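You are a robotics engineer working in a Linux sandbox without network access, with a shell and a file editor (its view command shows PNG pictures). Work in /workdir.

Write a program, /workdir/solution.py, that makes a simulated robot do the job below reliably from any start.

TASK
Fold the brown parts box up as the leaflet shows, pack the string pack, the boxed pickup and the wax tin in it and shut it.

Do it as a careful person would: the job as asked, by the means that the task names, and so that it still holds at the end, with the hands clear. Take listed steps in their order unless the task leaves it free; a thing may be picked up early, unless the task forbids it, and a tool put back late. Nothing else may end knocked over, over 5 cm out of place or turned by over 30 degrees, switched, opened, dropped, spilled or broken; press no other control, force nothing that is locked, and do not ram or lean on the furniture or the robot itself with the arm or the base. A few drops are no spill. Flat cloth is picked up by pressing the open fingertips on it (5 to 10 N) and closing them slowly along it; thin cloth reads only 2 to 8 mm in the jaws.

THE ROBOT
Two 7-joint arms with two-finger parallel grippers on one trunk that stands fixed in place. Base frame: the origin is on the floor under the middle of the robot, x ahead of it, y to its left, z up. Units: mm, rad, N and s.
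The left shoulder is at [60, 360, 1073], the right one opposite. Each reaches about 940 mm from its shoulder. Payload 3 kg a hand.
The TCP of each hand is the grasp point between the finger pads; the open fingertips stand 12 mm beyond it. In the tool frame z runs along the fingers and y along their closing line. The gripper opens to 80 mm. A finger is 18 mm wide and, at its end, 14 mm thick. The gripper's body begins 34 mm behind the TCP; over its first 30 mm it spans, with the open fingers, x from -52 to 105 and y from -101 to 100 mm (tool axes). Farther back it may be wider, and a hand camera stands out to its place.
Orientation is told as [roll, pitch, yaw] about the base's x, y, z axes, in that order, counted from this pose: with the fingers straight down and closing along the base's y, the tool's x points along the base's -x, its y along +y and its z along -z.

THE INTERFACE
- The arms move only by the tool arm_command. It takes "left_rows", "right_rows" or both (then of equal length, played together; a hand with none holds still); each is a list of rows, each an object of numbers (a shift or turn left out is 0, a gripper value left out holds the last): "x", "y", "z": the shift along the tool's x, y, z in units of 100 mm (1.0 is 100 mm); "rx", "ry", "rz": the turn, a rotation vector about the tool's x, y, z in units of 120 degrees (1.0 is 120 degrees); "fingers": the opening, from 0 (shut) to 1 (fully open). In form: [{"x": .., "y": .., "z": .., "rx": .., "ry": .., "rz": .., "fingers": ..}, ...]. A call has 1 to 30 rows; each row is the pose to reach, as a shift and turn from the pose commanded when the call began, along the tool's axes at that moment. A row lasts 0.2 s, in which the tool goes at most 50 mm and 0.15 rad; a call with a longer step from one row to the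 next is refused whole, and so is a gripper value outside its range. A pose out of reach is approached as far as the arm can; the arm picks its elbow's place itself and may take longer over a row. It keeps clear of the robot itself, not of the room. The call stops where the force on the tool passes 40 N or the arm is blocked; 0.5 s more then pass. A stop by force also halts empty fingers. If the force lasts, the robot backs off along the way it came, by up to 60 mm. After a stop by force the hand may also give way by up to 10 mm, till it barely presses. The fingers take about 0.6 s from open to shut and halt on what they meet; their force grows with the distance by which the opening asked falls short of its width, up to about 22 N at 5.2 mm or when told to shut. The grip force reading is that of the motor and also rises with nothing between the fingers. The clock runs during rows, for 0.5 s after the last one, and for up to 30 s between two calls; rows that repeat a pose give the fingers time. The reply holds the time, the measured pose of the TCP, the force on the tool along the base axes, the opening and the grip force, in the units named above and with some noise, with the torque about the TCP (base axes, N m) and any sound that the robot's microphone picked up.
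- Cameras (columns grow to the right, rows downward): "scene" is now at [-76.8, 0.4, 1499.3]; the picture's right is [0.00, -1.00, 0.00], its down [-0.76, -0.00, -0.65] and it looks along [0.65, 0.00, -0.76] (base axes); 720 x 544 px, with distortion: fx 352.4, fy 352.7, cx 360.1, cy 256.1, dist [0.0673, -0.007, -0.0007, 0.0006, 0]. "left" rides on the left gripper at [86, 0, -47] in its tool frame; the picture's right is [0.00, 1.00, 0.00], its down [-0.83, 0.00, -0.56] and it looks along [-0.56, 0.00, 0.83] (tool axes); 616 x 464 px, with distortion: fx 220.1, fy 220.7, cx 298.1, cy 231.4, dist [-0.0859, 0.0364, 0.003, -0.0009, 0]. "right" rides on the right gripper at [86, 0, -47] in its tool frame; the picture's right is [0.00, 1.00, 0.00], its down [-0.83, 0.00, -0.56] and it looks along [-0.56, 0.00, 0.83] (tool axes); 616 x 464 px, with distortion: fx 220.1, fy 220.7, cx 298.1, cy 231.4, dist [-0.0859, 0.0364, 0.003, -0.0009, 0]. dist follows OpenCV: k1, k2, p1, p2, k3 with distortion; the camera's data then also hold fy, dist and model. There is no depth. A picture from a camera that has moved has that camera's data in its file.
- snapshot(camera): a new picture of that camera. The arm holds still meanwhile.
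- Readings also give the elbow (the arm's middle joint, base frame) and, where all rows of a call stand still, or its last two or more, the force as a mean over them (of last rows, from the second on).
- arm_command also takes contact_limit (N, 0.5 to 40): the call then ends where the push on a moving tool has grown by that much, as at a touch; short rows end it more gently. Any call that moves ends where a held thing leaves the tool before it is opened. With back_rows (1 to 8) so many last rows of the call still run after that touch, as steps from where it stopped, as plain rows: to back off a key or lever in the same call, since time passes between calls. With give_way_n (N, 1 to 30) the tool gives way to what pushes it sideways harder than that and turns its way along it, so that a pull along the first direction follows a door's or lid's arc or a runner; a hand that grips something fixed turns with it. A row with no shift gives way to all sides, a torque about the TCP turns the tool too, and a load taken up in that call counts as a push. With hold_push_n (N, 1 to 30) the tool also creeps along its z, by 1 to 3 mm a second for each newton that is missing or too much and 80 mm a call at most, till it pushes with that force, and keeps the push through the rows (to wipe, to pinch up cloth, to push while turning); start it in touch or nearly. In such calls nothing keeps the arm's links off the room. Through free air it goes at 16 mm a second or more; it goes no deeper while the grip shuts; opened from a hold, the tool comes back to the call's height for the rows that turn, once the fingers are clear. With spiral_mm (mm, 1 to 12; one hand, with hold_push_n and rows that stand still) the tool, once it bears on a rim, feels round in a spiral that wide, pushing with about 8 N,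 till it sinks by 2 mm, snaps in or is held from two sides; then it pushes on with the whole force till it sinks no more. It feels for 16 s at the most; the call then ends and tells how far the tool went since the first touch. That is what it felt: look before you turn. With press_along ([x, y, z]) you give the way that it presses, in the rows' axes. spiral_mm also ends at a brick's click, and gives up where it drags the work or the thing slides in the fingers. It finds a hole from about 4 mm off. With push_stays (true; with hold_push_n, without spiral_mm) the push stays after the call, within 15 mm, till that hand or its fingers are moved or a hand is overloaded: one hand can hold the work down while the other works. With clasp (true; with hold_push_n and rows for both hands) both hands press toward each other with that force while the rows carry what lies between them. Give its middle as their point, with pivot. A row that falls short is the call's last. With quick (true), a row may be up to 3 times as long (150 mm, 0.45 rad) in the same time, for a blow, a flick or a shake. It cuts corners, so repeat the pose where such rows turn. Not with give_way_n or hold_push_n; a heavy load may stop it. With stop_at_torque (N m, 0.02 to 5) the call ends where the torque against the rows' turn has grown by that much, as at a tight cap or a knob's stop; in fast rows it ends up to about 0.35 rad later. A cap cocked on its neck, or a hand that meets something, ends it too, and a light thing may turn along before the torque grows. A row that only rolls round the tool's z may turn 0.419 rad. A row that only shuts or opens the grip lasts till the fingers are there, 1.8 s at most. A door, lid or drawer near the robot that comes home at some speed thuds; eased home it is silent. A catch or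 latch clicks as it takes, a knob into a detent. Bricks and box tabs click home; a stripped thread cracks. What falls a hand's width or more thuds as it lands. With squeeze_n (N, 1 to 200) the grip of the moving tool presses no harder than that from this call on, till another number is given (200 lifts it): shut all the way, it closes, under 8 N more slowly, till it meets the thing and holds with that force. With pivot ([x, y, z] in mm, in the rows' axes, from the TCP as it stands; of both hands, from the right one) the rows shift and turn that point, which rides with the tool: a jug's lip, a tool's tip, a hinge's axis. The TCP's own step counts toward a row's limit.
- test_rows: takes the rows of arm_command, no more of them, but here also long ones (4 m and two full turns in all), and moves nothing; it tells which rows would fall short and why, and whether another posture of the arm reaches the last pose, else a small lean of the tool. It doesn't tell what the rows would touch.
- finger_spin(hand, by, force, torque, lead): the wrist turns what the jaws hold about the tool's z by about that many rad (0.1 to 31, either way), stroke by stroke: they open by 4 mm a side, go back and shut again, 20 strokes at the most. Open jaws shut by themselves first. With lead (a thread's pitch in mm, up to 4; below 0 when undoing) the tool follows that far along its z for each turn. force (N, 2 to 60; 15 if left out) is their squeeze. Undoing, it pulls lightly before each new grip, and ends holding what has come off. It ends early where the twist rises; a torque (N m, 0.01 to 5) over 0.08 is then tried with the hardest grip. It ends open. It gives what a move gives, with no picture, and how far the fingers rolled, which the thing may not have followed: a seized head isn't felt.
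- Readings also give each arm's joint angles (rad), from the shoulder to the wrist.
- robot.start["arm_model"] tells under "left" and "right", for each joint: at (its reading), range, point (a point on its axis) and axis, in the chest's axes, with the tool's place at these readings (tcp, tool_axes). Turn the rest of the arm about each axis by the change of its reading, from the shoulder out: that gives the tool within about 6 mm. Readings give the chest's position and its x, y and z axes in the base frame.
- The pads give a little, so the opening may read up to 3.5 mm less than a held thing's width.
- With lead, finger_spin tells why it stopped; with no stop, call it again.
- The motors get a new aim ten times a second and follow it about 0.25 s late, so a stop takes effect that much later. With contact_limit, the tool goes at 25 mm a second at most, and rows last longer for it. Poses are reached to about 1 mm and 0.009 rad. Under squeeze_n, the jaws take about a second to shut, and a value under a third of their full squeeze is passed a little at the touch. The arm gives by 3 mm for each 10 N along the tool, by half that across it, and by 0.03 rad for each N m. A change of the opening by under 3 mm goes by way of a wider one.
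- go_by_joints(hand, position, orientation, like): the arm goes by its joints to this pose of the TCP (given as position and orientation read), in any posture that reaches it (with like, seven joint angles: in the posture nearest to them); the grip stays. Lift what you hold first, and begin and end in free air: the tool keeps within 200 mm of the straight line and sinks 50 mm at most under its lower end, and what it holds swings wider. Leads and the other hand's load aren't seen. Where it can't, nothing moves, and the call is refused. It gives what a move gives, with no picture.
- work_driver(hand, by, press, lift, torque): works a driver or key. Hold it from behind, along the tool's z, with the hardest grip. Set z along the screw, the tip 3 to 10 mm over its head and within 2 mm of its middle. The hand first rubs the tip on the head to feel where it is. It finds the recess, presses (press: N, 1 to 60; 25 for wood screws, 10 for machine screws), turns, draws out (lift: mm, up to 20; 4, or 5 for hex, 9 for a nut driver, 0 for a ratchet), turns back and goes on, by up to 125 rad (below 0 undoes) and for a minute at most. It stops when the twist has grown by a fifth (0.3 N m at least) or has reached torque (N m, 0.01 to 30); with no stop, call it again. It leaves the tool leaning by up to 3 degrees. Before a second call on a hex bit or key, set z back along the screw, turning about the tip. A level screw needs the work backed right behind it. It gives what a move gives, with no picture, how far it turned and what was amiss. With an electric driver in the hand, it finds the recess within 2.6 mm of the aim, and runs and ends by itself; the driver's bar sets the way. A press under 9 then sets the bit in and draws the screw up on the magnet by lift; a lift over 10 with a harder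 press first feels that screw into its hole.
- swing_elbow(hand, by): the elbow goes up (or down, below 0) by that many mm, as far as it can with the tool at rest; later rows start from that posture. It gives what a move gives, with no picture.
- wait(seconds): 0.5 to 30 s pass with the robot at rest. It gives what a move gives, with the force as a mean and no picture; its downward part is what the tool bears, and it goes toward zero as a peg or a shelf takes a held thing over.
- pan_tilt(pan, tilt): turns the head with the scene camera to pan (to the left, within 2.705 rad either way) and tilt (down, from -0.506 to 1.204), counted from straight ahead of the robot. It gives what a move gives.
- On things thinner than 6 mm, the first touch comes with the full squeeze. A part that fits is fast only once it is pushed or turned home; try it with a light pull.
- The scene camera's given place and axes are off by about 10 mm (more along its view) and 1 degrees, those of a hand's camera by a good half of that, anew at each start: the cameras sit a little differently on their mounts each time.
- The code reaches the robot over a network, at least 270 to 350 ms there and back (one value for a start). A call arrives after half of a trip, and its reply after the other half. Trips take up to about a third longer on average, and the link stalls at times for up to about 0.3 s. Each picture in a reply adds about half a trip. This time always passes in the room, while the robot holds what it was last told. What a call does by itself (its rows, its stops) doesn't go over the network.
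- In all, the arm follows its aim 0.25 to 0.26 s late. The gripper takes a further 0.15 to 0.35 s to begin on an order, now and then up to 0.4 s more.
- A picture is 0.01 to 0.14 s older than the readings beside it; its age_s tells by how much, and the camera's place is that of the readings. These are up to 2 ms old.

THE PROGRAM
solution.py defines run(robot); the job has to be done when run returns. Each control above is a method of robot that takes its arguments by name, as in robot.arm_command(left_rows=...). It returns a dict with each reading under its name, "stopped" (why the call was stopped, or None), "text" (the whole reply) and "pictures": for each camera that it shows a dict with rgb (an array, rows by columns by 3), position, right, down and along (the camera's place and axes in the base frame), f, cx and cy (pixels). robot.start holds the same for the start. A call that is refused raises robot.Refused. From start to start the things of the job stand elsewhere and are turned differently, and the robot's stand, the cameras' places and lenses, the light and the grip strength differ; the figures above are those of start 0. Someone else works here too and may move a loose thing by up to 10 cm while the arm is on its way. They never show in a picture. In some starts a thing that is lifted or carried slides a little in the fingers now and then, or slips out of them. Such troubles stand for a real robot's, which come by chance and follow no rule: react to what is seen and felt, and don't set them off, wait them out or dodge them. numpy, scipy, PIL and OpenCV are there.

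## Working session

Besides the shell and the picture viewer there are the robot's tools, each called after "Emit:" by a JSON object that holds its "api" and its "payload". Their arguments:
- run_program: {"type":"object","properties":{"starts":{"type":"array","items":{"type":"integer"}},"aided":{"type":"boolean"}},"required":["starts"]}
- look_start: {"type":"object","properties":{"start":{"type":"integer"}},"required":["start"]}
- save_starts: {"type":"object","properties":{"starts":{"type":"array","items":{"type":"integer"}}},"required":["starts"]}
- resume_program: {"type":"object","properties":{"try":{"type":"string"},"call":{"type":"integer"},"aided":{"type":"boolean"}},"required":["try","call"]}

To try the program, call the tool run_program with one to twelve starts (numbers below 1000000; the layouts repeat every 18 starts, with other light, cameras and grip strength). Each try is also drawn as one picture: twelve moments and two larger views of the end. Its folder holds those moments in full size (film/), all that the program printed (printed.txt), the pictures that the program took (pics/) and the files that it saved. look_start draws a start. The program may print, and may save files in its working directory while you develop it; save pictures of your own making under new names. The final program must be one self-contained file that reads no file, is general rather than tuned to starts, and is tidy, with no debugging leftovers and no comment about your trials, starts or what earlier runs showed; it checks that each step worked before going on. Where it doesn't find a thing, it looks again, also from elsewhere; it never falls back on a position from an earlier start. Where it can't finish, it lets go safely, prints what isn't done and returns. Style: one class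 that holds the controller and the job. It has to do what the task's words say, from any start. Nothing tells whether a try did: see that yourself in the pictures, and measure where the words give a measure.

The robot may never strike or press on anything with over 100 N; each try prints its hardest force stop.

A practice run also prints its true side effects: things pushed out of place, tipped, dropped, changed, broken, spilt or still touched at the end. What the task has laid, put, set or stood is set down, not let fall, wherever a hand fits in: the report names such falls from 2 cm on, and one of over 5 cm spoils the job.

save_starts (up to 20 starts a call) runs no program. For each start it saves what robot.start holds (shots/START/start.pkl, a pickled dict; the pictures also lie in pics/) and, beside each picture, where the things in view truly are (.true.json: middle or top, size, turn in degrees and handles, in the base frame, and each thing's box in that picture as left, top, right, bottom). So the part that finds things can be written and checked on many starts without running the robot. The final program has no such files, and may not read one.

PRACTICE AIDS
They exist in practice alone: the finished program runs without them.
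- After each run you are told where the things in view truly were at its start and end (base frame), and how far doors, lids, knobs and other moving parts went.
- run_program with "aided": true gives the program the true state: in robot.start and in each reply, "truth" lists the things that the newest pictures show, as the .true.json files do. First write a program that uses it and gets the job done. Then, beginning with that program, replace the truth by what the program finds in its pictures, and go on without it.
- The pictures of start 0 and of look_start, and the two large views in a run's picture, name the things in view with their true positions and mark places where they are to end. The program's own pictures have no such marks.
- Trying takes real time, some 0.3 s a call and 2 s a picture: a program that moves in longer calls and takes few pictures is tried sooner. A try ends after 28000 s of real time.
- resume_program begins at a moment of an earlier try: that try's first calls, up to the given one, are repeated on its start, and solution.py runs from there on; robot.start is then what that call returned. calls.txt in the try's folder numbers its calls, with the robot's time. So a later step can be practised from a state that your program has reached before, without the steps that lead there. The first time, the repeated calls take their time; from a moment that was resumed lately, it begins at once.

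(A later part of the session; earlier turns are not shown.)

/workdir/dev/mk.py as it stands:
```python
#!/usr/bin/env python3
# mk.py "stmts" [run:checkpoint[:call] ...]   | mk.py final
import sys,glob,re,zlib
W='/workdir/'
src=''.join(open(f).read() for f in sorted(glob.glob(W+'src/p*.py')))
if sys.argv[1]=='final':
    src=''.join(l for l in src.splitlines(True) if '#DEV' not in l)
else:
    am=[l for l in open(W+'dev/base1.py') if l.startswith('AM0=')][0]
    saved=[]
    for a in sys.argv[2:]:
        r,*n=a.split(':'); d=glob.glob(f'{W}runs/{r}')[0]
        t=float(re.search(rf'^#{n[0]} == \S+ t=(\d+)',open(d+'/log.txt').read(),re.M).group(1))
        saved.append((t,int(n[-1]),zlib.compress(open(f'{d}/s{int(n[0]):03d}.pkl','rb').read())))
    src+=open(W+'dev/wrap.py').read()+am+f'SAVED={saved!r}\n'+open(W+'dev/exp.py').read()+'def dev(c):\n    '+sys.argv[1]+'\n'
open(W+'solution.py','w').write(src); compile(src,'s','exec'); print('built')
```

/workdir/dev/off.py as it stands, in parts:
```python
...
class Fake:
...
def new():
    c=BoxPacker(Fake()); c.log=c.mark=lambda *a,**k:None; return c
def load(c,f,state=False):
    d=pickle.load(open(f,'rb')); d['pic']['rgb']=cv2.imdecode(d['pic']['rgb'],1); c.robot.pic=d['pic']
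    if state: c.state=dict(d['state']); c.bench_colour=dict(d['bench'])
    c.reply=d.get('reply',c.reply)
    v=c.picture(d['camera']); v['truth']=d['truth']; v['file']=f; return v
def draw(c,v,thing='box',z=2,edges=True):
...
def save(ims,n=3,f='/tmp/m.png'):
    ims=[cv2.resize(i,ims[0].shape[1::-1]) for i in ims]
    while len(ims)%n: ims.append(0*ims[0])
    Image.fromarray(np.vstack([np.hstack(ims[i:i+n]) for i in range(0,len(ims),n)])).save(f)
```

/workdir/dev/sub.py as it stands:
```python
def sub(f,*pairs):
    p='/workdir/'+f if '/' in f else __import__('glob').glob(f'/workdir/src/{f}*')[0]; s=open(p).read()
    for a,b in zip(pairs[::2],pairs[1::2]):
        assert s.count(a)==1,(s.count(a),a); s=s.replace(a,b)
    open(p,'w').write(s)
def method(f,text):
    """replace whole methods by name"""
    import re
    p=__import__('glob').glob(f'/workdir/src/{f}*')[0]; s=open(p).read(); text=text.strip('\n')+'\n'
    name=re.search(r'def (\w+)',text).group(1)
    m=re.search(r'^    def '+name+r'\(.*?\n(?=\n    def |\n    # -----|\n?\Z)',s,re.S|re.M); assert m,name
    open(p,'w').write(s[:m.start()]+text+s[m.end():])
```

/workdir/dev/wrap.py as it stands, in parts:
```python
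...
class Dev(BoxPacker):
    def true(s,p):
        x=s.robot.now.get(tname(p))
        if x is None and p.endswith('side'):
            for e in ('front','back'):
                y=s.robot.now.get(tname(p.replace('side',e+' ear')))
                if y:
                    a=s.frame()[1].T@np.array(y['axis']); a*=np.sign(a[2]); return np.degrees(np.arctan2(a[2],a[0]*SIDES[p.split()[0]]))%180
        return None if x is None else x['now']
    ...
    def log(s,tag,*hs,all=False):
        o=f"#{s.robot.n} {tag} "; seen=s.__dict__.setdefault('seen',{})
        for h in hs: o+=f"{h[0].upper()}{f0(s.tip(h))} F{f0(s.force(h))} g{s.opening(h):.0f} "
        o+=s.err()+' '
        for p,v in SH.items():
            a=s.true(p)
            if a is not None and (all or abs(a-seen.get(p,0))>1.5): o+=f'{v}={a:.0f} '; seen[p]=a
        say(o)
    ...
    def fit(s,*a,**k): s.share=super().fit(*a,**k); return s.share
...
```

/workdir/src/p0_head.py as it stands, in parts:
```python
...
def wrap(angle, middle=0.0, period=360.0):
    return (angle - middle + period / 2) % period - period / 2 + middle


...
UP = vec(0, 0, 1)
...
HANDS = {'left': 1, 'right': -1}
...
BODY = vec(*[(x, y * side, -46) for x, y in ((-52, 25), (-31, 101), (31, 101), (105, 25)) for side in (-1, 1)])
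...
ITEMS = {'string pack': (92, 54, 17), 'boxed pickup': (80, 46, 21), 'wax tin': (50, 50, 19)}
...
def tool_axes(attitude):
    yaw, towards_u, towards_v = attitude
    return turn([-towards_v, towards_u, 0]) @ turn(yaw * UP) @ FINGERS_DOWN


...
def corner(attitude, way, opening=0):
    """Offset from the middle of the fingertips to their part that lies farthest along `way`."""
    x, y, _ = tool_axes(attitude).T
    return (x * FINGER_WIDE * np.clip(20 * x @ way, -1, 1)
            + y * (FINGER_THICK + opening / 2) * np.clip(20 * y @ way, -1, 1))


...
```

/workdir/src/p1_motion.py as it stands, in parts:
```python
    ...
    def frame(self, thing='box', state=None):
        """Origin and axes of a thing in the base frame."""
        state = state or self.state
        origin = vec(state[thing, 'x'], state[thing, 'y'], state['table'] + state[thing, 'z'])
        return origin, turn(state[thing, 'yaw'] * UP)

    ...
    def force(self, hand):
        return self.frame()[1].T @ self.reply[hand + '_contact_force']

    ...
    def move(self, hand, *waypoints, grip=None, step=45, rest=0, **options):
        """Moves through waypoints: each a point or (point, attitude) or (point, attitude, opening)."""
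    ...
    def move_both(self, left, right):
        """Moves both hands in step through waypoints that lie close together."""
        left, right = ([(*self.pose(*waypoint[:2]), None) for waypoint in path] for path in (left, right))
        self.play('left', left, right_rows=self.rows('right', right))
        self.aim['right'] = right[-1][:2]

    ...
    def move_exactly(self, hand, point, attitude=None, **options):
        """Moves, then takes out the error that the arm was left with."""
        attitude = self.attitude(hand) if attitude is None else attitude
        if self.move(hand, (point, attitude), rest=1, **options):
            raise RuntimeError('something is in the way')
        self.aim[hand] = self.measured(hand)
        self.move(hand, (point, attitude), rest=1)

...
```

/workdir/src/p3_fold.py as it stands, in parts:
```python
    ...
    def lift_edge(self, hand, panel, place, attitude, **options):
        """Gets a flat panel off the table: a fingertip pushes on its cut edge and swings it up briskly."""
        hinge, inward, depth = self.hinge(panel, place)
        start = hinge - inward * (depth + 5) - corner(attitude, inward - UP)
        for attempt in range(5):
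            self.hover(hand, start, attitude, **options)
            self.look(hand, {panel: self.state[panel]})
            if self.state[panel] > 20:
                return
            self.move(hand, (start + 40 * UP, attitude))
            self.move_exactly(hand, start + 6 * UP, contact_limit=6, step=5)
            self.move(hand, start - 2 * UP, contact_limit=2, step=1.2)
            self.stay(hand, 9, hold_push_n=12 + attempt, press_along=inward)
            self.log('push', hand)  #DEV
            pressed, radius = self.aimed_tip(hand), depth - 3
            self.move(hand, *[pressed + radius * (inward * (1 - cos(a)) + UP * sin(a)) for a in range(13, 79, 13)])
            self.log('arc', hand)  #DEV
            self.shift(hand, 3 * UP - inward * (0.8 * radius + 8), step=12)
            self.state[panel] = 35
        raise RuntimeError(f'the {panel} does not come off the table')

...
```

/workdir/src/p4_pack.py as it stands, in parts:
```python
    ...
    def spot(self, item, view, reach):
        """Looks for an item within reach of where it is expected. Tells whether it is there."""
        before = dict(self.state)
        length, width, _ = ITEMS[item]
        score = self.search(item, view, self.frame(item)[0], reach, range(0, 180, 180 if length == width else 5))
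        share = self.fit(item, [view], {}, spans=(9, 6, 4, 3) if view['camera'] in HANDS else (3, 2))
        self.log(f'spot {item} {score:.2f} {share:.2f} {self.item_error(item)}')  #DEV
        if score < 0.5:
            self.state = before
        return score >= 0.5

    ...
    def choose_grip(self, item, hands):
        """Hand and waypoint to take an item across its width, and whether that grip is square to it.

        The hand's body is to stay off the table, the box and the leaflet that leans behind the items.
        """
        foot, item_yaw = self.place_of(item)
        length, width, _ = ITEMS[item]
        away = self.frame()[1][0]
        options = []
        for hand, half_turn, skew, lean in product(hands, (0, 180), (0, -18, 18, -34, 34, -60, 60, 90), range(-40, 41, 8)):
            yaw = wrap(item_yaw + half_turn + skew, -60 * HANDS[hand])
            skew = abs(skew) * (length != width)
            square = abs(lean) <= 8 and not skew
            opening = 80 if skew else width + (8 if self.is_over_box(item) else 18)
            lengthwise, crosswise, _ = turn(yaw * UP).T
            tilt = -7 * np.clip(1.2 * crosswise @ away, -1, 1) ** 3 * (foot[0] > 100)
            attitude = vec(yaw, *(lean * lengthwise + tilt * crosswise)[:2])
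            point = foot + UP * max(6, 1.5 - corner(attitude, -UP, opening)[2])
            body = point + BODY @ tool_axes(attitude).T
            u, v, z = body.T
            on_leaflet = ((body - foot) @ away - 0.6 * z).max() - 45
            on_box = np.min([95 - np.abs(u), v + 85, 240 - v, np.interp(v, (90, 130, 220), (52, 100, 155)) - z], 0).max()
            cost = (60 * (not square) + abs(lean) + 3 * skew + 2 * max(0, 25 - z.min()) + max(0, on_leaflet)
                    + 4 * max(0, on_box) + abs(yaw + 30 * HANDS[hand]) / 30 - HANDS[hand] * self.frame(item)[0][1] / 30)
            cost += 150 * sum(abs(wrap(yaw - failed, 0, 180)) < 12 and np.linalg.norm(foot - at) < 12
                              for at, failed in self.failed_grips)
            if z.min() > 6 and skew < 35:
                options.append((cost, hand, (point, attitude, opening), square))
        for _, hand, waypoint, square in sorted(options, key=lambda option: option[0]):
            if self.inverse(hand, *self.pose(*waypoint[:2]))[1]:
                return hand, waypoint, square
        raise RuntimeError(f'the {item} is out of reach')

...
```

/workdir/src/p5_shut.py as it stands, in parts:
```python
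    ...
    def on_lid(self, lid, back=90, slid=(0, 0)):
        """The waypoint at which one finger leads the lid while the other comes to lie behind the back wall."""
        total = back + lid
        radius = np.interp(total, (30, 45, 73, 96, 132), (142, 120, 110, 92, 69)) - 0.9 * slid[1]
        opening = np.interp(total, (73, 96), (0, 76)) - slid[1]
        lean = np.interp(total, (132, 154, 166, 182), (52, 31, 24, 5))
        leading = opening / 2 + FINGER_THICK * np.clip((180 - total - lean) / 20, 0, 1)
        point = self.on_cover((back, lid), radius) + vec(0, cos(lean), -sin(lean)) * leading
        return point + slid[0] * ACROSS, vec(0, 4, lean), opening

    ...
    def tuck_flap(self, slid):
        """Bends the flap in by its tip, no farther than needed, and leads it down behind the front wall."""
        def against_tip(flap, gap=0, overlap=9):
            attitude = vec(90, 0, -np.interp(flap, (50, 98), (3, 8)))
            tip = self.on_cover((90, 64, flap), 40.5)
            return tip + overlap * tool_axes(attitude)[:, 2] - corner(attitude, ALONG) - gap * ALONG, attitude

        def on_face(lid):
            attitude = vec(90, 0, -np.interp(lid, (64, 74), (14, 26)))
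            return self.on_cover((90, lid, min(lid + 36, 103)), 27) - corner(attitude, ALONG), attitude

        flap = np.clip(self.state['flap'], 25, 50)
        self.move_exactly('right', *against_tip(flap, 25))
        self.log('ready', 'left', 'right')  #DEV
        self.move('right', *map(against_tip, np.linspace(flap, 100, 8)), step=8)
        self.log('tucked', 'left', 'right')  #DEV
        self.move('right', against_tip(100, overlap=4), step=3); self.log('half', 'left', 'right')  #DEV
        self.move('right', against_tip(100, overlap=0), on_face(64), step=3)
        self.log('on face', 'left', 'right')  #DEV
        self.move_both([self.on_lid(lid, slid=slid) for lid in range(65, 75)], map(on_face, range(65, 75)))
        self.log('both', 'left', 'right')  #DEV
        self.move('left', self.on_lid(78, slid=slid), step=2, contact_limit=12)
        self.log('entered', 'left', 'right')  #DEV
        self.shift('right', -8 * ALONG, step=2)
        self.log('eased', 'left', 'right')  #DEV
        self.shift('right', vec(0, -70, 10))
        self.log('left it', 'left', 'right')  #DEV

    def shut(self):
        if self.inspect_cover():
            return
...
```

```bash
cd /workdir; grep -A48 '== lock_front' runs/049_start16/log.txt | cut -c1-170; for s in 1 6 9 10 13 16; do echo -n "$s: "; awk '/ push /{n++} /==/{if(n)printf "%s=%d ",$3,n; n=0}' runs/049_start$s/log.txt; echo; done; for s in 7 11; do echo -n "$s: "; awk '/ push /{n++} /==/{if(n)printf "%s=%d ",$3,n; n=0}' runs/048_start$s/log.txt; echo; done
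```

```text
#311 == lock_front_wall t=666 real=622 J=0.25l4 box[0.8 0.6]y0.1 Ns=89 Fs=89 NFe=90 NBe=93 FBe=92 F=89 T=87 B=-0 Lid=0 Nw=0 Fw=0 Fl=0 
#316 look l q=0.98  box[-1.0 -1.3]y-0.1 
#323 look r q=0.84 Nw:-1/0 box[-0.4 -0.3]y0.1 
#328 push R[-129 218 1] F[-12 -5 3] g0 box[-0.4 -0.3]y0.1 
#329 arc R[-93 217 40] F[-0 1 0] g0 box[-0.4 -0.3]y0.1 
#333 look r q=0.86 Nw:-0/1 box[-0.4 -0.2]y0.0 
#338 push R[-129 218 1] F[-12 -6 5] g0 box[-0.4 -0.2]y0.0 
#339 arc R[-93 218 39] F[-1 -0 0] g0 box[0.7 0.6]y0.0 
#343 look r q=0.88 Nw:-0/0 box[-1.4 0.5]y-0.1 
#348 push R[-131 217 2] F[-14 -4 4] g0 box[-1.4 0.5]y-0.1 
#349 arc R[-96 217 40] F[0 -0 0] g0 box[-1.4 0.5]y-0.1 
#353 look r q=0.89 Nw:-1/0 box[-1.2 0.4]y-0.1 
#358 push R[-130 218 2] F[-15 -5 6] g0 box[-1.2 0.4]y-0.1 
#359 arc R[-94 217 38] F[0 -0 -0] g0 box[-1.2 0.4]y-0.1 
#363 look r q=0.89 Nw:-1/0 box[-1.1 0.3]y-0.1 
#368 push R[-130 220 2] F[-15 -4 4] g0 box[-1.1 0.3]y-0.1 
#369 arc R[-93 220 40] F[0 -0 0] g0 box[-1.1 0.3]y-0.1 
TROUBLE RuntimeError('the near wing does not come off the table') ['fold_near_wing:926', 'fold_flat_panel:710', 'lift_edge:682']
#370 at L[54 230 7] F[-2 -0 24] g0 R[-130 218 42] F[0 -0 -0] g0 box[-1.1 0.3]y-0.1 Ns=89 Fs=89 NFe=90 FFe=90 NBe=92 FBe=92 B=-0 Lid=0 Nw=0 Fw=2 Fl=0 
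#381 look l q=0.96 F:89/89 T:88/87 I:92/92 B:1/-0 Lid:-0/0 Fl:1/0 Ns:90/89 NFe:90/90 NBe:92/92 Nw:2/0 Fs:89/89 FFe:90/90 FBe:92/92 Fw:0/0 box[0.4 0.3]y-0.3 
#388 look l q=0.96  box[-1.7 -1.3]y-0.2 
#395 look r q=0.87 Nw:-0/0 box[-0.8 -0.4]y-0.4 
#400 push R[-129 219 -0] F[-11 -5 4] g0 box[-0.8 -0.4]y-0.4 
#401 arc R[-95 219 36] F[-0 1 1] g0 box[-0.8 -0.4]y-0.4 
#405 look r q=0.88 Nw:0/0 box[-0.5 -0.2]y-0.4 
#410 push R[-128 218 -1] F[-13 -4 2] g0 box[-0.5 -0.2]y-0.4 
#411 arc R[-93 217 38] F[0 0 -0] g0 box[-0.5 -0.2]y-0.4 
#415 look r q=0.87 Nw:-0/0 box[-0.7 -0.2]y-0.4 
#420 push R[-124 221 3] F[-16 -2 4] g0 box[0.4 0.6]y-0.4 
#421 arc R[-90 220 43] F[-4 1 5] g0 box[2.4 0.3]y-0.4 Nw=78 
#425 look r q=0.93 Nw:37/38 box[-1.3 0.2]y-0.5 Nw=38 
#430 fold R[-50 213 16] F[-2 1 2] g0 box[2.6 -0.4]y0.7 Nw=162 
#434 look r q=0.96 Nw:92/90 box[-0.9 0.4]y-0.0 Nw=90 
#441 == fold_near_wing t=909 real=850 J=0.31l4 box[-1.9 0.5]y-0.0 Ns=89 Fs=89 NFe=90 NBe=92 FBe=92 F=89 T=86 B=-0 Lid=0 Nw=90 Fw=1 Fl=1 
#447 look r q=0.93  box[-1.3 0.5]y-0.5 
#455 look l q=0.93 Fw:1/1 box[-0.2 -0.6]y-0.1 
#460 push L[125 207 6] F[13 -2 -1] g0 box[-0.2 -0.6]y0.4 Fw=4 
#461 arc L[91 207 43] F[3 -1 2] g0 box[-0.2 -0.6]y0.4 Fw=82 
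#465 look l q=0.93 Fw:38/40 box[-0.8 -0.7]y0.1 Fw=40 
#470 fold L[51 213 15] F[2 -1 2] g0 box[-0.8 -0.7]y0.1 Fw=165 
#474 look l q=0.99 Fw:92/91 box[-1.1 -1.2]y-0.1 Fw=91 
#483 == fold_far_wing t=1001 real=929 J=0.32l4 box[-0.3 -2.3]y-0.1 Ns=89 Fs=89 NFe=90 NBe=92 FBe=92 F=89 T=86 B=-0 Lid=0 Nw=90 Fw=91 Fl=1 
#487 look r q=0.88  box[-0.5 0.8]y-0.3 
#494 look l q=1.00 Fl:-1/1 box[-1.2 -0.8]y-0.2 
#499 push L[13 302 1] F[-1 13 1] g0 box[-1.2 -0.8]y-0.2 
#500 arc L[13 270 41] F[-3 5 11] g0 box[-1.3 -1.8]y-0.2 Fl=77 
#504 look l q=1.00 Fl:35/38 box[-1.5 -1.1]y-0.1 Fl=38 
#509 fold L[-1 263 28] F[1 4 -1] g0 box[-0.3 -0.3]y-0.1 Fl=91 
#513 look l q=0.99 Fl:49/50 box[0.6 -0.7]y0.1 Fl=50 
1: fold_near_side=1 fold_far_side=1 raise_front_wall=1 fold_near_wing=1 fold_far_wing=1 crease_flap=1 
6: fold_near_side=1 fold_far_side=1 raise_front_wall=1 fold_near_wing=1 fold_far_wing=1 crease_flap=1 
9: fold_near_side=1 fold_far_side=1 raise_front_wall=1 fold_near_wing=1 fold_far_wing=1 crease_flap=1 
10: fold_near_side=1 fold_far_side=1 raise_front_wall=1 fold_near_wing=1 fold_far_wing=1 crease_flap=1 
13: fold_near_side=1 fold_far_side=1 raise_front_wall=1 fold_near_wing=1 fold_far_wing=1 crease_flap=1 
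16: fold_near_side=1 fold_far_side=1 raise_front_wall=1 fold_near_wing=8 fold_far_wing=1 crease_flap=1 
7: fold_near_side=1 fold_far_side=1 raise_front_wall=1 fold_near_wing=1 fold_far_wing=1 crease_flap=1 
11: fold_near_side=1 fold_far_side=1 raise_front_wall=1 fold_near_wing=1 fold_far_wing=1 crease_flap=1 
```

```bash
cd /workdir; for d in runs/049* runs/048_start7 runs/048_start11; do echo "$d"; grep ' push ' $d/log.txt | awk '{printf "%s %s %s %s %s %s %s %s| ",$3,$4,$5,$6,$7,$8,$10,$11}' | cut -c1-400; echo; done; sed -n '324,330p' runs/049_start16/calls.txt | cut -c1-300; cat > /tmp/a.py <<'E'
from off import *
c=new(); ims=[]
for f in ('049_start16/v323','049_start16/v415','049_start1/v331'):
    v=load(c,f'/workdir/runs/{f}.pkl',True); c.fit('box',[v],{}); ims.append(draw(c,v,z=1)); print(c.state['table'],c.frame()[0],c.state['box','yaw'],c.reply['right_joint angles'])
save(ims,3)
E
dev/py /tmp/a.py
```

```text
runs/049_start1
R[-139 48 3] F[-14 -3 4] box[-0.1 0.1]y-0.0| L[140 -27 4] F[12 1 0] box[0.6 -0.8]y0.1| R[16 -183 1] F[6 -10 1] box[1.7 -0.2]y0.3| R[-126 219 3] F[-12 -1 4] box[0.4 0.2]y0.3| L[127 207 6] F[13 0 1] box[1.6 -1.1]y0.5| L[13 303 1] F[0 12 0] box[0.6 -0.2]y-0.1| 

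runs/049_start10
R[-137 49 2] F[-12 1 2] box[2.4 0.9]y-0.2| L[140 -26 5] F[11 -1 -0] box[0.6 1.5]y0.3| R[16 -182 1] F[3 -11 1] box[0.9 1.3]y0.3| R[-127 218 2] F[-12 -2 5] box[0.1 0.0]y0.3| L[127 205 5] F[14 -1 0] box[0.9 0.0]y-0.1| L[14 304 1] F[-2 12 3] box[0.6 0.9]y-0.2| 

runs/049_start13
R[-140 49 3] F[-12 -2 4] box[-1.4 0.0]y-0.1| L[138 -27 5] F[11 -0 0] box[-0.5 1.0]y0.1| R[15 -183 1] F[4 -12 1] box[0.0 0.0]y0.2| R[-128 219 3] F[-13 -3 4] box[-1.9 -0.3]y-0.2| L[125 205 5] F[11 -1 -1] box[-0.4 0.6]y0.3| L[12 303 1] F[1 11 0] box[-0.9 0.1]y-0.4| 

runs/049_start16
R[-138 49 1] F[-11 0 2] box[0.3 0.5]y-0.5| L[139 -28 4] F[11 -0 -0] box[-0.2 1.2]y0.2| R[15 -183 1] F[4 -12 0] box[0.9 0.1]y0.1| R[-129 218 1] F[-12 -5 3] box[-0.4 -0.3]y0.1| R[-129 218 1] F[-12 -6 5] box[-0.4 -0.2]y0.0| R[-131 217 2] F[-14 -4 4] box[-1.4 0.5]y-0.1| R[-130 218 2] F[-15 -5 6] box[-1.2 0.4]y-0.1| R[-130 220 2] F[-15 -4 4] box[-1.1 0.3]y-0.1| R[-129 219 -0] F[-11 -5 4] box[-0.8 -0.4]

runs/049_start6
R[-140 49 3] F[-12 -1 4] box[-0.7 1.1]y0.4| L[139 -27 5] F[12 -2 0] box[0.1 1.7]y0.2| R[16 -182 1] F[5 -11 0] box[0.4 0.9]y0.8| R[-126 218 3] F[-12 -1 2] box[2.0 0.7]y0.7| L[127 206 6] F[12 -0 0] box[1.2 -1.0]y0.2| L[13 303 1] F[1 11 0] box[1.3 0.3]y0.2| 

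runs/049_start9
R[-136 48 2] F[-12 -1 2] box[2.3 0.6]y-0.3| L[141 -27 5] F[11 -1 0] box[2.1 -0.5]y0.3| R[15 -183 1] F[4 -11 0] box[1.2 0.1]y0.7| R[-125 217 2] F[-11 -4 4] box[2.7 0.1]y0.4| L[128 206 4] F[11 -1 -0] box[2.8 -1.4]y-0.0| L[15 303 1] F[0 11 3] box[1.8 -0.7]y0.4| 

runs/048_start7
R[-138 48 3] F[-10 -1 3] box[0.6 0.0]y-0.0| L[141 -27 5] F[11 0 -0] box[2.0 0.1]y0.1| R[15 -182 1] F[2 -13 1] box[2.6 0.9]y0.3| R[-125 219 3] F[-11 -2 1] box[2.9 -0.1]y0.1| L[128 207 5] F[12 2 0] box[2.9 -1.0]y0.1| L[15 303 1] F[-0 12 1] box[1.4 0.3]y-0.3| 

runs/048_start11
R[-138 49 3] F[-12 -0 5] box[0.9 1.2]y-0.1| L[139 -27 5] F[11 1 -0] box[0.1 0.7]y0.1| R[16 -182 1] F[4 -11 1] box[0.9 1.5]y0.3| R[-126 218 3] F[-13 -3 4] box[0.3 0.3]y-0.3| L[125 207 6] F[11 -1 1] box[0.1 0.6]y0.7| L[12 303 1] F[1 11 1] box[0.0 -0.6]y-0.0| 

324 691.6 s arm_command
325 694.0 s arm_command
326 695.3 s arm_command
327 697.6 s arm_command
328 700.4 s arm_command
329 702.5 s arm_command
330 704.1 s arm_command
740.0811307194696 [585.5  40.3 740.1] 8.007407324751926 [0.642, 0.695, 0.4, 1.747, -0.188, 0.599, 0.942]
740.0811307194696 [586.8  40.3 740.1] 8.39027376393749 [0.525, 0.728, 0.524, 1.738, -0.33, 0.611, 1.011]
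739.9734810888725 [604.4  30.5 740. ] 6.288891492785051 [0.618, 0.714, 0.396, 1.7, -0.195, 0.614, 0.955]
```

View /tmp/m.png

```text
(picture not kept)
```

```bash
cd /workdir
cat > /tmp/e.py <<'E'
from sub import *
sub('p3','''            self.move(hand, start - 2 * UP, contact_limit=2, step=1.2)
''','''            # Beyond the table's edge the fingertip would sink and push on the table instead.
            if not self.move(hand, start - 2 * UP, contact_limit=2, step=1.2) or attempt % 2:
                self.move_exactly(hand, start + 1.2 * UP)
''')
sub('p5','''        radius = np.interp(total, (30, 45, 73, 96, 132), (142, 120, 110, 92, 69)) - 0.9 * slid[1]
        opening = np.interp(total, (73, 96), (0, 76)) - slid[1]
''','''        if lid < 30:
            radius = np.interp(total, (30, 45, 73, 96, 132), (142, 120, 110, 92, 69))
            opening = np.interp(total, (73, 96), (0, 76))
        else:
            radius, opening = np.interp(total, (96, 132), (57, 69)) - 0.9 * slid[1], 76 - slid[1]
''','''        self.move('right', against_tip(100, overlap=4), step=3); self.log('half', 'left', 'right')  #DEV
''','','''        self.move_both([self.on_lid(lid, slid=slid) for lid in range(65, 75)], map(on_face, range(65, 75)))
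        self.log('both', 'left', 'right')  #DEV
        self.move('left', self.on_lid(78, slid=slid), step=2, contact_limit=12)
''','''        self.move_both([self.on_lid(lid, slid=slid) for lid in range(65, 75)], map(on_face, range(65, 75)))
        self.log('both', 'left', 'right')  #DEV
        self.move('left', self.on_lid(78, slid=slid), step=2, contact_limit=12)
        jammed = self.force('left')[2] > 12
''','''        self.log('left it', 'left', 'right')  #DEV
''','''        self.log('left it', 'left', 'right')  #DEV
        if jammed:
            raise RuntimeError('the flap does not go in')
''')
E
dev/py /tmp/e.py; cat > /tmp/a.py <<'E'
from off import *
import json
print(np.array(new().arms['left']['range']).round(2).tolist())
for s in range(18):
    Fake.start=pickle.load(open(W+f'shots/{s}/start.pkl','rb')); c=new()
    T={}
    for f in glob.glob(W+f'shots/{s}/**/*.true.json',recursive=True):
        j=json.load(open(f)); j=j if isinstance(j,list) else j.get('things',j.get('truth'))
        T.update({x['name']:x for x in j})
    b=T['brown parts box']['centre']
    c.state.update({('box','x'):min(max(b[0]-20,480),600),('box','y'):25,('box','yaw'):4}); o=f'{s} box {b[0]:.0f} {b[1]:.0f} '
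    for it in ITEMS:
        if it not in T: o+='| ? '; continue
        t=T[it]; c.state.update({(it,'x'):t['centre'][0],(it,'y'):t['centre'][1],(it,'yaw'):t['yaw']})
        try: h,w,sq=c.choose_grip(it,HANDS); r=f"{h[0]} lean{np.hypot(*w[1][1:]):.0f} skew{wrap(w[1][0]+4-t['yaw'],0,180):.0f}"
        except RuntimeError: r='FAIL'
        o+=f"| {t['centre'][0]:.0f},{t['centre'][1]:.0f} {r} "
    print(o)
E
dev/py /tmp/a.py
```

```text
[[-2.86, 2.86], [-1.73, 1.73], [-2.86, 2.86], [0.1, 3.04], [-2.86, 2.86], [-0.58, 3.12], [-3.65, 2.08]]
0 box 541 -18 | 767,162 l lean7 skew0 | 743,-154 r lean2 skew0 | 755,13 l lean1 skew-18 
1 box 636 81 | 791,226 l lean7 skew0 | 859,36 l lean24 skew0 | 734,-168 r lean1 skew18 
2 box 503 -6 | 687,217 l lean7 skew0 | 724,99 l lean0 skew0 | 724,-10 r lean0 skew34 
3 box 488 -1 | 741,136 l lean7 skew0 | 748,3 r lean7 skew0 | 707,-123 r lean1 skew18 
4 box 473 -51 | 712,135 l lean7 skew0 | 727,-18 r lean7 skew0 | 648,-260 r lean2 skew0 
5 box 510 81 | 689,238 l lean7 skew0 | 717,80 l lean7 skew0 | 605,-153 r lean0 skew18 
6 box 476 -234 | 661,96 l lean7 skew0 | 728,-88 r lean7 skew0 | 722,-277 r lean0 skew-60 
7 box 432 134 | 568,-157 r lean0 skew0 | 619,281 l lean7 skew0 | 601,-40 r lean0 skew-90 
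8 box 594 -37 | 744,372 l lean0 skew0 | 761,181 l lean8 skew0 | 788,8 l lean8 skew-18 
9 box 648 -5 | 860,61 l lean24 skew0 | 864,-65 r lean41 skew-34 | 746,-253 r lean2 skew60 
10 box 611 -101 | 829,139 l lean7 skew0 | 834,6 r lean24 skew0 | 800,-181 r lean0 skew34 
11 box 457 -107 | 637,174 l lean7 skew0 | 709,-37 r lean1 skew0 | 678,-210 r lean2 skew-60 
12 box 538 61 | 739,272 l lean0 skew0 | 784,135 l lean1 skew0 | 765,-78 r lean1 skew18 
13 box 543 172 | 714,337 l lean6 skew0 | 763,147 l lean0 skew0 | 766,-9 r lean0 skew-34 
14 box 563 -55 | 769,192 l lean7 skew0 | 716,343 l lean1 skew0 | 756,33 l lean0 skew60 
15 box 607 101 | 823,221 l lean7 skew0 | 820,54 l lean10 skew0 | 784,-44 r lean1 skew60 
16 box 569 88 | 779,165 l lean3 skew0 | 754,-140 r lean7 skew0 | 842,-53 r lean16 skew34 
17 box 482 0 | 689,166 l lean7 skew0 | 734,19 l lean7 skew0 | 728,-135 r lean2 skew34 
```

```bash
cd /workdir; grep -A40 '== pack_string' runs/049_start9/log.txt | cut -c1-170 | head -30; cat > /tmp/a.py <<'E'
from off import *
import time
Fake.start=pickle.load(open(W+f'shots/9/start.pkl','rb')); c=new(); it='boxed pickup'
c.state.update({('box','x'):600,('box','y'):25,('box','yaw'):4})
for yaw in range(0,180,20):
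    o=f'{yaw}: '
    for x in (850,865,880,900,920):
        c.state.update({(it,'x'):x,(it,'y'):-65,(it,'yaw'):yaw}); t=time.time()
        try: h,w,sq=c.choose_grip(it,HANDS); r=f"{h[0]} lean{np.hypot(*w[1][1:]):.0f} skew{wrap(w[1][0]+4-yaw,0,180):.0f}"
        except RuntimeError: r='FAIL'
        o+=f'| {r} {time.time()-t:.0f}s'
    print(o)
E
dev/py /tmp/a.py
```

```text
#531 == pack_string_pack t=1114 real=1031 J=0.04l7 box[0.8 -0.9]y0.0 Ns=89 Fs=89 NBe=92 FBe=91 F=89 T=90 B=34 Lid=-0 Nw=90 Fw=92 Fl=49 
#532 spot boxed pickup 0.67 0.75 true[244 -135 -1] err[-0.2 0.9 -0.7] y-2 box[0.8 -0.9]y0.0 
TROUBLE RuntimeError('the boxed pickup is out of reach') ['pack_boxed_pickup:1201', 'pack:1189', 'fetch:1168', 'take:1039', 'choose_grip:1035']
#532 at L[-101 384 200] F[-0 -0 -0] g0 R[-213 -411 198] F[-1 1 0] g0 box[0.8 -0.9]y0.0 Ns=89 Fs=89 NBe=92 FBe=91 F=89 T=90 B=34 Lid=-0 Nw=90 Fw=92 Fl=49 
#536 look l q=0.99 F:89/89 T:88/90 I:92/89 B:32/34 Lid:1/-0 Fl:47/49 Ns:90/89 NFe:90/0 NBe:93/92 Nw:90/90 Fs:91/89 FFe:90/0 FBe:91/91 Fw:92/92 box[1.1 -0.1]y0.2 
#540 spot boxed pickup 0.66 0.78 true[245 -133 -1] err[0.3 0.4 -0.7] y-1 box[1.1 -0.1]y0.2 
#540 grip boxed pickup right [ 244.9 -133.9   13. ] [-106.4  -18.   -36.4] False box[1.1 -0.1]y0.2 
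#547 spot boxed pickup 0.80 0.78 true[245 -133 -1] err[1.3 -0.7 -0.7] y-0 box[1.1 -0.1]y0.2 
#549 spot boxed pickup 0.85 0.88 true[245 -133 -1] err[1.3 -0.9 -0.7] y-0 box[1.1 -0.1]y0.2 
#553 gripped 46.2 [-107.4  -18.6  -36.1] R[244 -135 16] F[0 1 4] g46 box[1.1 -0.1]y0.2 
#553 nearer [ 140.  -190.    14.4] box[1.1 -0.1]y0.2 
#556 down R[140 -191 16] F[0 -1 0] g46 box[1.1 -0.1]y0.2 
#562 spot boxed pickup 0.71 0.74 true[144 -177 -1] err[-0.1 0.9 -0.7] y0 box[1.1 -0.1]y0.2 
#562 grip boxed pickup right [ 144.4 -178.1    7. ] [73.  -6.7  2. ] True box[1.1 -0.1]y0.2 
#569 spot boxed pickup 0.83 0.84 true[144 -177 -1] err[1.2 -0.1 -0.7] y0 box[1.1 -0.1]y0.2 
#571 spot boxed pickup 0.84 0.87 true[144 -177 -1] err[1.3 -0.4 -0.7] y0 box[1.1 -0.1]y0.2 
#575 gripped 46.1 [72.9 -6.7  2.1] R[142 -176 9] F[-1 -0 0] g46 box[1.1 -0.1]y0.2 
#578 look r q=0.83  box[1.8 -0.7]y-0.2 
#578 in hand 0.31 slid [0.1 0.  0. ] true[28 14 72] err[-0.8 -0.7 0.2] y1 tilt7 R[29 13 82] F[-0 0 -1] g46 box[1.8 -0.7]y-0.2 
#582 down R[31 14 14] F[0 0 1] g46 box[1.8 -0.7]y-0.2 
#594 look r q=0.77  box[1.2 -1.0]y-0.0 
#594 spot boxed pickup 0.75 0.79 true[30 40 2] err[2.5 -1.4 -0.7] y-0 box[1.2 -1.0]y-0.0 
#599 == pack_boxed_pickup t=1249 real=1119 J=0.3r2 box[1.2 -1.0]y-0.0 Ns=89 Fs=89 NFe=90 NBe=92 FBe=91 F=89 T=90 B=34 Lid=-0 Nw=90 Fw=92 Fl=49 
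#600 spot wax tin 0.82 0.98 true[101 -305 -1] err[0.8 1.4 -0.7] box[1.2 -1.0]y-0.0 
#600 grip wax tin right [ 100.6 -306.5    6. ] [ 9.9 -0.1  0.4] True box[1.2 -1.0]y-0.0 
#605 spot wax tin 0.86 1.00 true[101 -305 -1] err[0.2 -0.1 -0.7] box[1.2 -1.0]y-0.0 
#607 spot wax tin 0.88 0.95 true[101 -305 -1] err[-0.2 -0.0 -0.7] box[1.2 -1.0]y-0.0 
#611 gripped 48.0 [ 9.6 -0.1  0.3] R[101 -306 7] F[-1 -0 -0] g48 box[1.2 -1.0]y-0.0 
#614 look r q=0.77  box[1.2 -0.6]y-0.2 
#614 in hand 0.76 slid [ 1.6 -2.2  0. ] true[26 -19 69] err[-0.7 2.0 1.8] R[25 -19 76] F[0 1 -0] g48 box[1.2 -0.6]y-0.2 
0: | r lean24 skew0 0s| r lean24 skew0 0s| r lean32 skew0 0s| FAIL 1s| FAIL 1s
20: | r lean16 skew0 0s| r lean24 skew0 0s| r lean32 skew0 0s| FAIL 1s| FAIL 1s
40: | r lean16 skew0 0s| r lean24 skew0 0s| r lean32 skew0 0s| FAIL 1s| FAIL 1s
60: | r lean17 skew0 0s| r lean25 skew0 0s| r lean41 skew0 0s| FAIL 1s| FAIL 1s
80: | r lean25 skew0 0s| r lean41 skew0 0s| r lean41 skew-18 1s| FAIL 1s| FAIL 1s
100: | r lean25 skew-18 0s| r lean25 skew-34 1s| r lean41 skew-34 1s| FAIL 1s| FAIL 1s
120: | r lean32 skew34 1s| r lean40 skew34 1s| FAIL 1s| FAIL 1s| FAIL 1s
140: | r lean40 skew0 0s| r lean40 skew18 1s| r lean40 skew34 1s| FAIL 1s| FAIL 1s
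160: | r lean24 skew0 0s| r lean32 skew0 0s| r lean32 skew18 0s| FAIL 1s| FAIL 1s
```

```bash
cd /workdir; cat > /tmp/e.py <<'E'
from sub import *
sub('p4','range(-40, 41, 8)','range(-48, 49, 8)',
'''        length, width, _ = ITEMS[item]
        away = self.frame()[1][0]
''','''        length, width, height = ITEMS[item]
        away = self.frame()[1][0]
''',
'''            point = foot + UP * max(6, 1.5 - corner(attitude, -UP, opening)[2])
            body = point + BODY @ tool_axes(attitude).T
            u, v, z = body.T
''','''            body = BODY @ tool_axes(attitude).T
            level = max(6, 1.5 - corner(attitude, -UP, opening)[2], 7 - body[:, 2].min())
            point = foot + level * UP
            body += point
            u, v, z = body.T
''','if z.min() > 6 and skew < 35:','if level < height - 1 and skew < 35:')
E
dev/py /tmp/e.py; dev/py /tmp/a.py; dev/mk.py "go(c)"
```

```text
0: | r lean24 skew0 0s| r lean24 skew0 0s| r lean32 skew0 0s| FAIL 1s| FAIL 1s
20: | r lean16 skew0 0s| r lean24 skew0 0s| r lean32 skew0 0s| FAIL 1s| FAIL 1s
40: | r lean16 skew0 0s| r lean24 skew0 0s| r lean32 skew0 0s| r lean48 skew-18 1s| FAIL 1s
60: | r lean17 skew0 0s| r lean25 skew0 0s| r lean41 skew0 0s| r lean48 skew-34 1s| FAIL 1s
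80: | r lean25 skew0 0s| r lean41 skew0 0s| r lean41 skew-18 1s| FAIL 1s| FAIL 1s
100: | r lean25 skew-18 0s| r lean25 skew-34 1s| r lean41 skew-34 1s| FAIL 1s| FAIL 1s
120: | r lean48 skew18 1s| r lean40 skew34 1s| FAIL 1s| FAIL 1s| FAIL 1s
140: | r lean40 skew0 0s| r lean40 skew18 1s| r lean48 skew18 1s| FAIL 1s| FAIL 1s
160: | r lean24 skew0 0s| r lean32 skew0 0s| r lean48 skew0 0s| FAIL 1s| FAIL 1s
built
```

Emit:
{"api": "run_program", "payload": {"starts": [0,2,3,4,5,8,12,14,15,17,6,16], "aided": true}}

```text
start 0: the program ran to its end; ended at 1273 s after 602 calls; force stops 0; side effects: none; picture: runs/052_start0/film.png
truly, at the start (base frame, mm): brown parts box middle [541.0, -18.0, 741.0], turned -22.0 degrees; string pack middle [767.0, 162.0, 748.0], turned 90.0 degrees; brown parts box inside top [542.0, -16.0, 743.0], turned -22.0 degrees; boxed pickup middle [743.0, -154.0, 750.0], turned 36.0 degrees; wax tin middle [755.0, 13.0, 749.0], turned 170.0 degrees; brown parts box lid flap middle [646.0, 235.0, 741.0], turned to 0.0 degrees (shut 90.0, open 0.0); brown parts box inner wall middle [483.0, -158.0, 741.0], turned to 0.0 degrees (shut 90.0, open 0.0); brown parts box right front ear middle [602.0, -148.0, 741.0], turned to -0.0 degrees (shut 90.0, open 0.0); brown parts box wall top middle [494.0, -132.0, 741.0], turned to -0.0 degrees (shut 90.0, open 0.0); brown parts box left lid wing middle [526.0, 195.0, 741.0], turned to 0.0 degrees (shut 90.0, open 0.0); brown parts box lid middle [613.0, 156.0, 741.0], turned to -0.0 degrees (shut 90.0, open 0.0); brown parts box front wall middle [505.0, -107.0, 741.0], turned to -0.0 degrees (shut 90.0, open 0.0); brown parts box right lid wing middle [702.0, 122.0,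 741.0], turned to 0.0 degrees (shut 90.0, open 0.0); brown parts box left back ear middle [480.0, 111.0, 741.0], turned to 0.0 degrees (shut 90.0, open 0.0); brown parts box right side middle [640.0, -58.0, 741.0], turned to -0.0 degrees (shut 90.0, open 0.0); brown parts box back wall middle [578.0, 71.0, 741.0], turned to -0.0 degrees (shut 90.0, open 0.0)
truly, at the end (base frame, mm): brown parts box inside top [536.0, 25.0, 743.0], turned 7.0 degrees; brown parts box back wall middle [527.0, 96.0, 766.0], turned to 87.6 degrees (shut 90.0, open 0.0); brown parts box wall top middle [545.0, -44.0, 791.0], turned to 90.0 degrees (shut 90.0, open 0.0); brown parts box front wall middle [546.0, -48.0, 766.0], turned to 89.4 degrees (shut 90.0, open 0.0); pin block middle [768.0, 565.0, 749.0], turned -90.0 degrees; brown parts box lid middle [536.0, 31.0, 787.0], turned to 95.2 degrees (shut 90.0, open 0.0); brown parts box inner wall middle [545.0, -41.0, 766.0], turned to 89.3 degrees (shut 90.0, open 0.0); brown parts box left lid wing middle [460.0, 19.0, 769.0], turned to 91.9 degrees (shut 90.0, open 0.0); brown parts box left side middle [456.0, 13.0, 766.0], turned to 89.7 degrees (shut 90.0, open 0.0); brown parts box right side middle [617.0, 34.0, 766.0], turned to 89.7 degrees (shut 90.0, open 0.0)
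truly, parts that move: brown parts box lid flap turns from 90 (shut) to 0 (open) degrees: 0 at the start, 0 to 104.1 on the way, 84.3 at the end; brown parts box inner wall turns from 90 (shut) to 0 (open) degrees: 0 at the start, 0 to 124 on the way, 89.3 at the end; brown parts box right front ear turns from 90 (shut) to 0 (open) degrees: -0 at the start, -11 to 143.8 on the way, 89.6 at the end; brown parts box wall top turns from 90 (shut) to 0 (open) degrees: -0 at the start, -0.2 to 91.7 on the way, 90 at the end; brown parts box left lid wing turns from 90 (shut) to 0 (open) degrees: 0 at the start, 0 to 167.2 on the way, 91.9 at the end; brown parts box lid turns from 90 (shut) to 0 (open) degrees: -0 at the start, -0.6 to 95.2 on the way, 95.2 at the end; brown parts box front wall turns from 90 (shut) to 0 (open) degrees: -0 at the start, -0.3 to 90.6 on the way, 89.4 at the end; brown parts box right lid wing turns from 90 (shut) to 0 (open) degrees: 0 at the start, 0 to 166.8 on the way, 91.6 at the end

start 2: the program ran to its end; ended at 1245 s after 608 calls; force stops 0; side effects: none; picture: runs/052_start2/film.png
truly, at the start (base frame, mm): brown parts box middle [503.0, -6.0, 741.0], turned 36.0 degrees; string pack middle [687.0, 217.0, 748.0], turned 100.0 degrees; brown parts box inside top [502.0, -4.0, 743.0], turned 36.0 degrees; boxed pickup middle [724.0, 99.0, 750.0], turned -169.0 degrees; wax tin middle [724.0, -10.0, 749.0], turned 163.0 degrees; brown parts box right lid wing middle [470.0, 205.0, 741.0], turned to 0.0 degrees (shut 90.0, open 0.0); brown parts box lid flap middle [344.0, 217.0, 741.0], turned to 0.0 degrees (shut 90.0, open 0.0); brown parts box lid middle [394.0, 146.0, 741.0], turned to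 -0.0 degrees (shut 90.0, open 0.0); brown parts box right back ear middle [533.0, 134.0, 741.0], turned to 0.0 degrees (shut 90.0, open 0.0); brown parts box back wall middle [447.0, 73.0, 741.0], turned to -0.0 degrees (shut 90.0, open 0.0); brown parts box inner wall middle [592.0, -129.0, 741.0], turned to -0.0 degrees (shut 90.0, open 0.0); brown parts box left lid wing middle [315.0, 93.0, 741.0], turned to 0.0 degrees (shut 90.0, open 0.0); brown parts box wall top middle [576.0, -107.0, 741.0], turned to -0.0 degrees (shut 90.0, open 0.0); brown parts box front wall middle [559.0, -84.0, 741.0], turned to -0.0 degrees (shut 90.0, open 0.0); brown parts box right side middle [589.0, 56.0, 741.0], turned to -0.0 degrees (shut 90.0, open 0.0); brown parts box left front ear middle [474.0, -147.0, 741.0], turned to -0.0 degrees (shut 90.0, open 0.0)
truly, at the end (base frame, mm): brown parts box back wall middle [487.0, 91.0, 766.0], turned to 87.6 degrees (shut 90.0, open 0.0); brown parts box wall top middle [504.0, -49.0, 791.0], turned to 90.5 degrees (shut 90.0, open 0.0); brown parts box front wall middle [505.0, -52.0, 766.0], turned to 89.4 degrees (shut 90.0, open 0.0); brown parts box inner wall middle [504.0, -45.0, 766.0], turned to 88.7 degrees (shut 90.0, open 0.0); brown parts box lid middle [495.0, 26.0, 789.0], turned to 93.5 degrees (shut 90.0, open 0.0); pin block middle [768.0, 565.0, 749.0], turned -90.0 degrees; brown parts box left lid wing middle [420.0, 14.0, 771.0], turned to 92.3 degrees (shut 90.0, open 0.0); brown parts box right side middle [577.0, 30.0, 766.0], turned to 89.4 degrees (shut 90.0, open 0.0); brown parts box left side middle [415.0, 9.0, 766.0], turned to 89.4 degrees (shut 90.0, open 0.0)
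truly, parts that move: brown parts box right lid wing turns from 90 (shut) to 0 (open) degrees: 0 at the start, 0 to 165.6 on the way, 91.7 at the end; brown parts box lid flap turns from 90 (shut) to 0 (open) degrees: 0 at the start, 0 to 110.8 on the way, 86.2 at the end; brown parts box lid turns from 90 (shut) to 0 (open) degrees: -0 at the start, -0.6 to 93.5 on the way, 93.5 at the end; brown parts box right back ear turns from 90 (shut) to 0 (open) degrees: 0 at the start, -8.5 to 167.3 on the way, 89.4 at the end; brown parts box back wall turns from 90 (shut) to 0 (open) degrees: -0 at the start, -0.8 to 90.5 on the way, 87.6 at the end; brown parts box inner wall turns from 90 (shut) to 0 (open) degrees: -0 at the start, -0 to 124.2 on the way, 88.7 at the end; brown parts box left lid wing turns from 90 (shut) to 0 (open) degrees: 0 at the start, 0 to 167.4 on the way, 92.3 at the end; brown parts box wall top turns from 90 (shut) to 0 (open) degrees: -0 at the start, -0.2 to 91.7 on the way, 90.5 at the end

start 3: the program ran to its end; ended at 1410 s after 669 calls; force stops 0; side effects: none; picture: runs/052_start3/film.png
truly, at the start (base frame, mm): brown parts box middle [488.0, -1.0, 741.0], turned -3.0 degrees; string pack middle [741.0, 136.0, 748.0], turned 98.0 degrees; brown parts box inside top [488.0, 1.0, 743.0], turned -3.0 degrees; boxed pickup middle [748.0, 3.0, 750.0], turned 65.0 degrees; wax tin middle [707.0, -123.0, 749.0], turned -172.0 degrees; brown parts box right lid wing middle [592.0, 185.0, 741.0], turned to 0.0 degrees (shut 90.0, open 0.0); brown parts box lid flap middle [500.0, 273.0, 741.0], turned to 0.0 degrees (shut 90.0, open 0.0); brown parts box lid middle [496.0, 186.0, 741.0], turned to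 -0.0 degrees (shut 90.0, open 0.0); brown parts box right back ear middle [598.0, 90.0, 741.0], turned to 0.0 degrees (shut 90.0, open 0.0); brown parts box inner wall middle [481.0, -152.0, 741.0], turned to 0.0 degrees (shut 90.0, open 0.0); brown parts box wall top middle [482.0, -125.0, 741.0], turned to -0.0 degrees (shut 90.0, open 0.0); brown parts box back wall middle [492.0, 95.0, 741.0], turned to -0.0 degrees (shut 90.0, open 0.0); brown parts box front wall middle [483.0, -97.0, 741.0], turned to -0.0 degrees (shut 90.0, open 0.0); brown parts box right front ear middle [589.0, -103.0, 741.0], turned to -0.0 degrees (shut 90.0, open 0.0); brown parts box left lid wing middle [401.0, 194.0, 741.0], turned to 0.0 degrees (shut 90.0, open 0.0); pin block middle [768.0, 465.0, 749.0], turned -90.0 degrees
truly, at the end (base frame, mm): brown parts box inside top [550.0, 21.0, 743.0], turned 7.0 degrees; brown parts box back wall middle [541.0, 91.0, 766.0], turned to 87.5 degrees (shut 90.0, open 0.0); pin block middle [768.0, 465.0, 749.0], turned -90.0 degrees; brown parts box wall top middle [558.0, -49.0, 791.0], turned to 90.1 degrees (shut 90.0, open 0.0); brown parts box front wall middle [558.0, -52.0, 766.0], turned to 89.4 degrees (shut 90.0, open 0.0); brown parts box inner wall middle [557.0, -45.0, 766.0], turned to 89.1 degrees (shut 90.0, open 0.0); brown parts box lid middle [549.0, 26.0, 789.0], turned to 93.4 degrees (shut 90.0, open 0.0); brown parts box left lid wing middle [473.0, 14.0, 771.0], turned to 91.2 degrees (shut 90.0, open 0.0); brown parts box left side middle [469.0, 9.0, 766.0], turned to 89.4 degrees (shut 90.0, open 0.0)
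truly, parts that move: brown parts box right lid wing turns from 90 (shut) to 0 (open) degrees: 0 at the start, 0 to 165.3 on the way, 91.3 at the end; brown parts box lid flap turns from 90 (shut) to 0 (open) degrees: 0 at the start, 0 to 108.2 on the way, 86.3 at the end; brown parts box lid turns from 90 (shut) to 0 (open) degrees: -0 at the start, -0.7 to 93.4 on the way, 93.4 at the end; brown parts box right back ear turns from 90 (shut) to 0 (open) degrees: 0 at the start, -7.6 to 163.6 on the way, 89.4 at the end; brown parts box inner wall turns from 90 (shut) to 0 (open) degrees: 0 at the start, 0 to 123.8 on the way, 89.1 at the end; brown parts box wall top turns from 90 (shut) to 0 (open) degrees: -0 at the start, -0.2 to 91.6 on the way, 90.1 at the end; brown parts box back wall turns from 90 (shut) to 0 (open) degrees: -0 at the start, -0.9 to 90.6 on the way, 87.5 at the end; brown parts box front wall turns from 90 (shut) to 0 (open) degrees: -0 at the start, -0.2 to 92.6 on the way, 89.4 at the end

start 4: the program ran to its end; ended at 1260 s after 604 calls; force stops 0; side effects: none; picture: runs/052_start4/film.png
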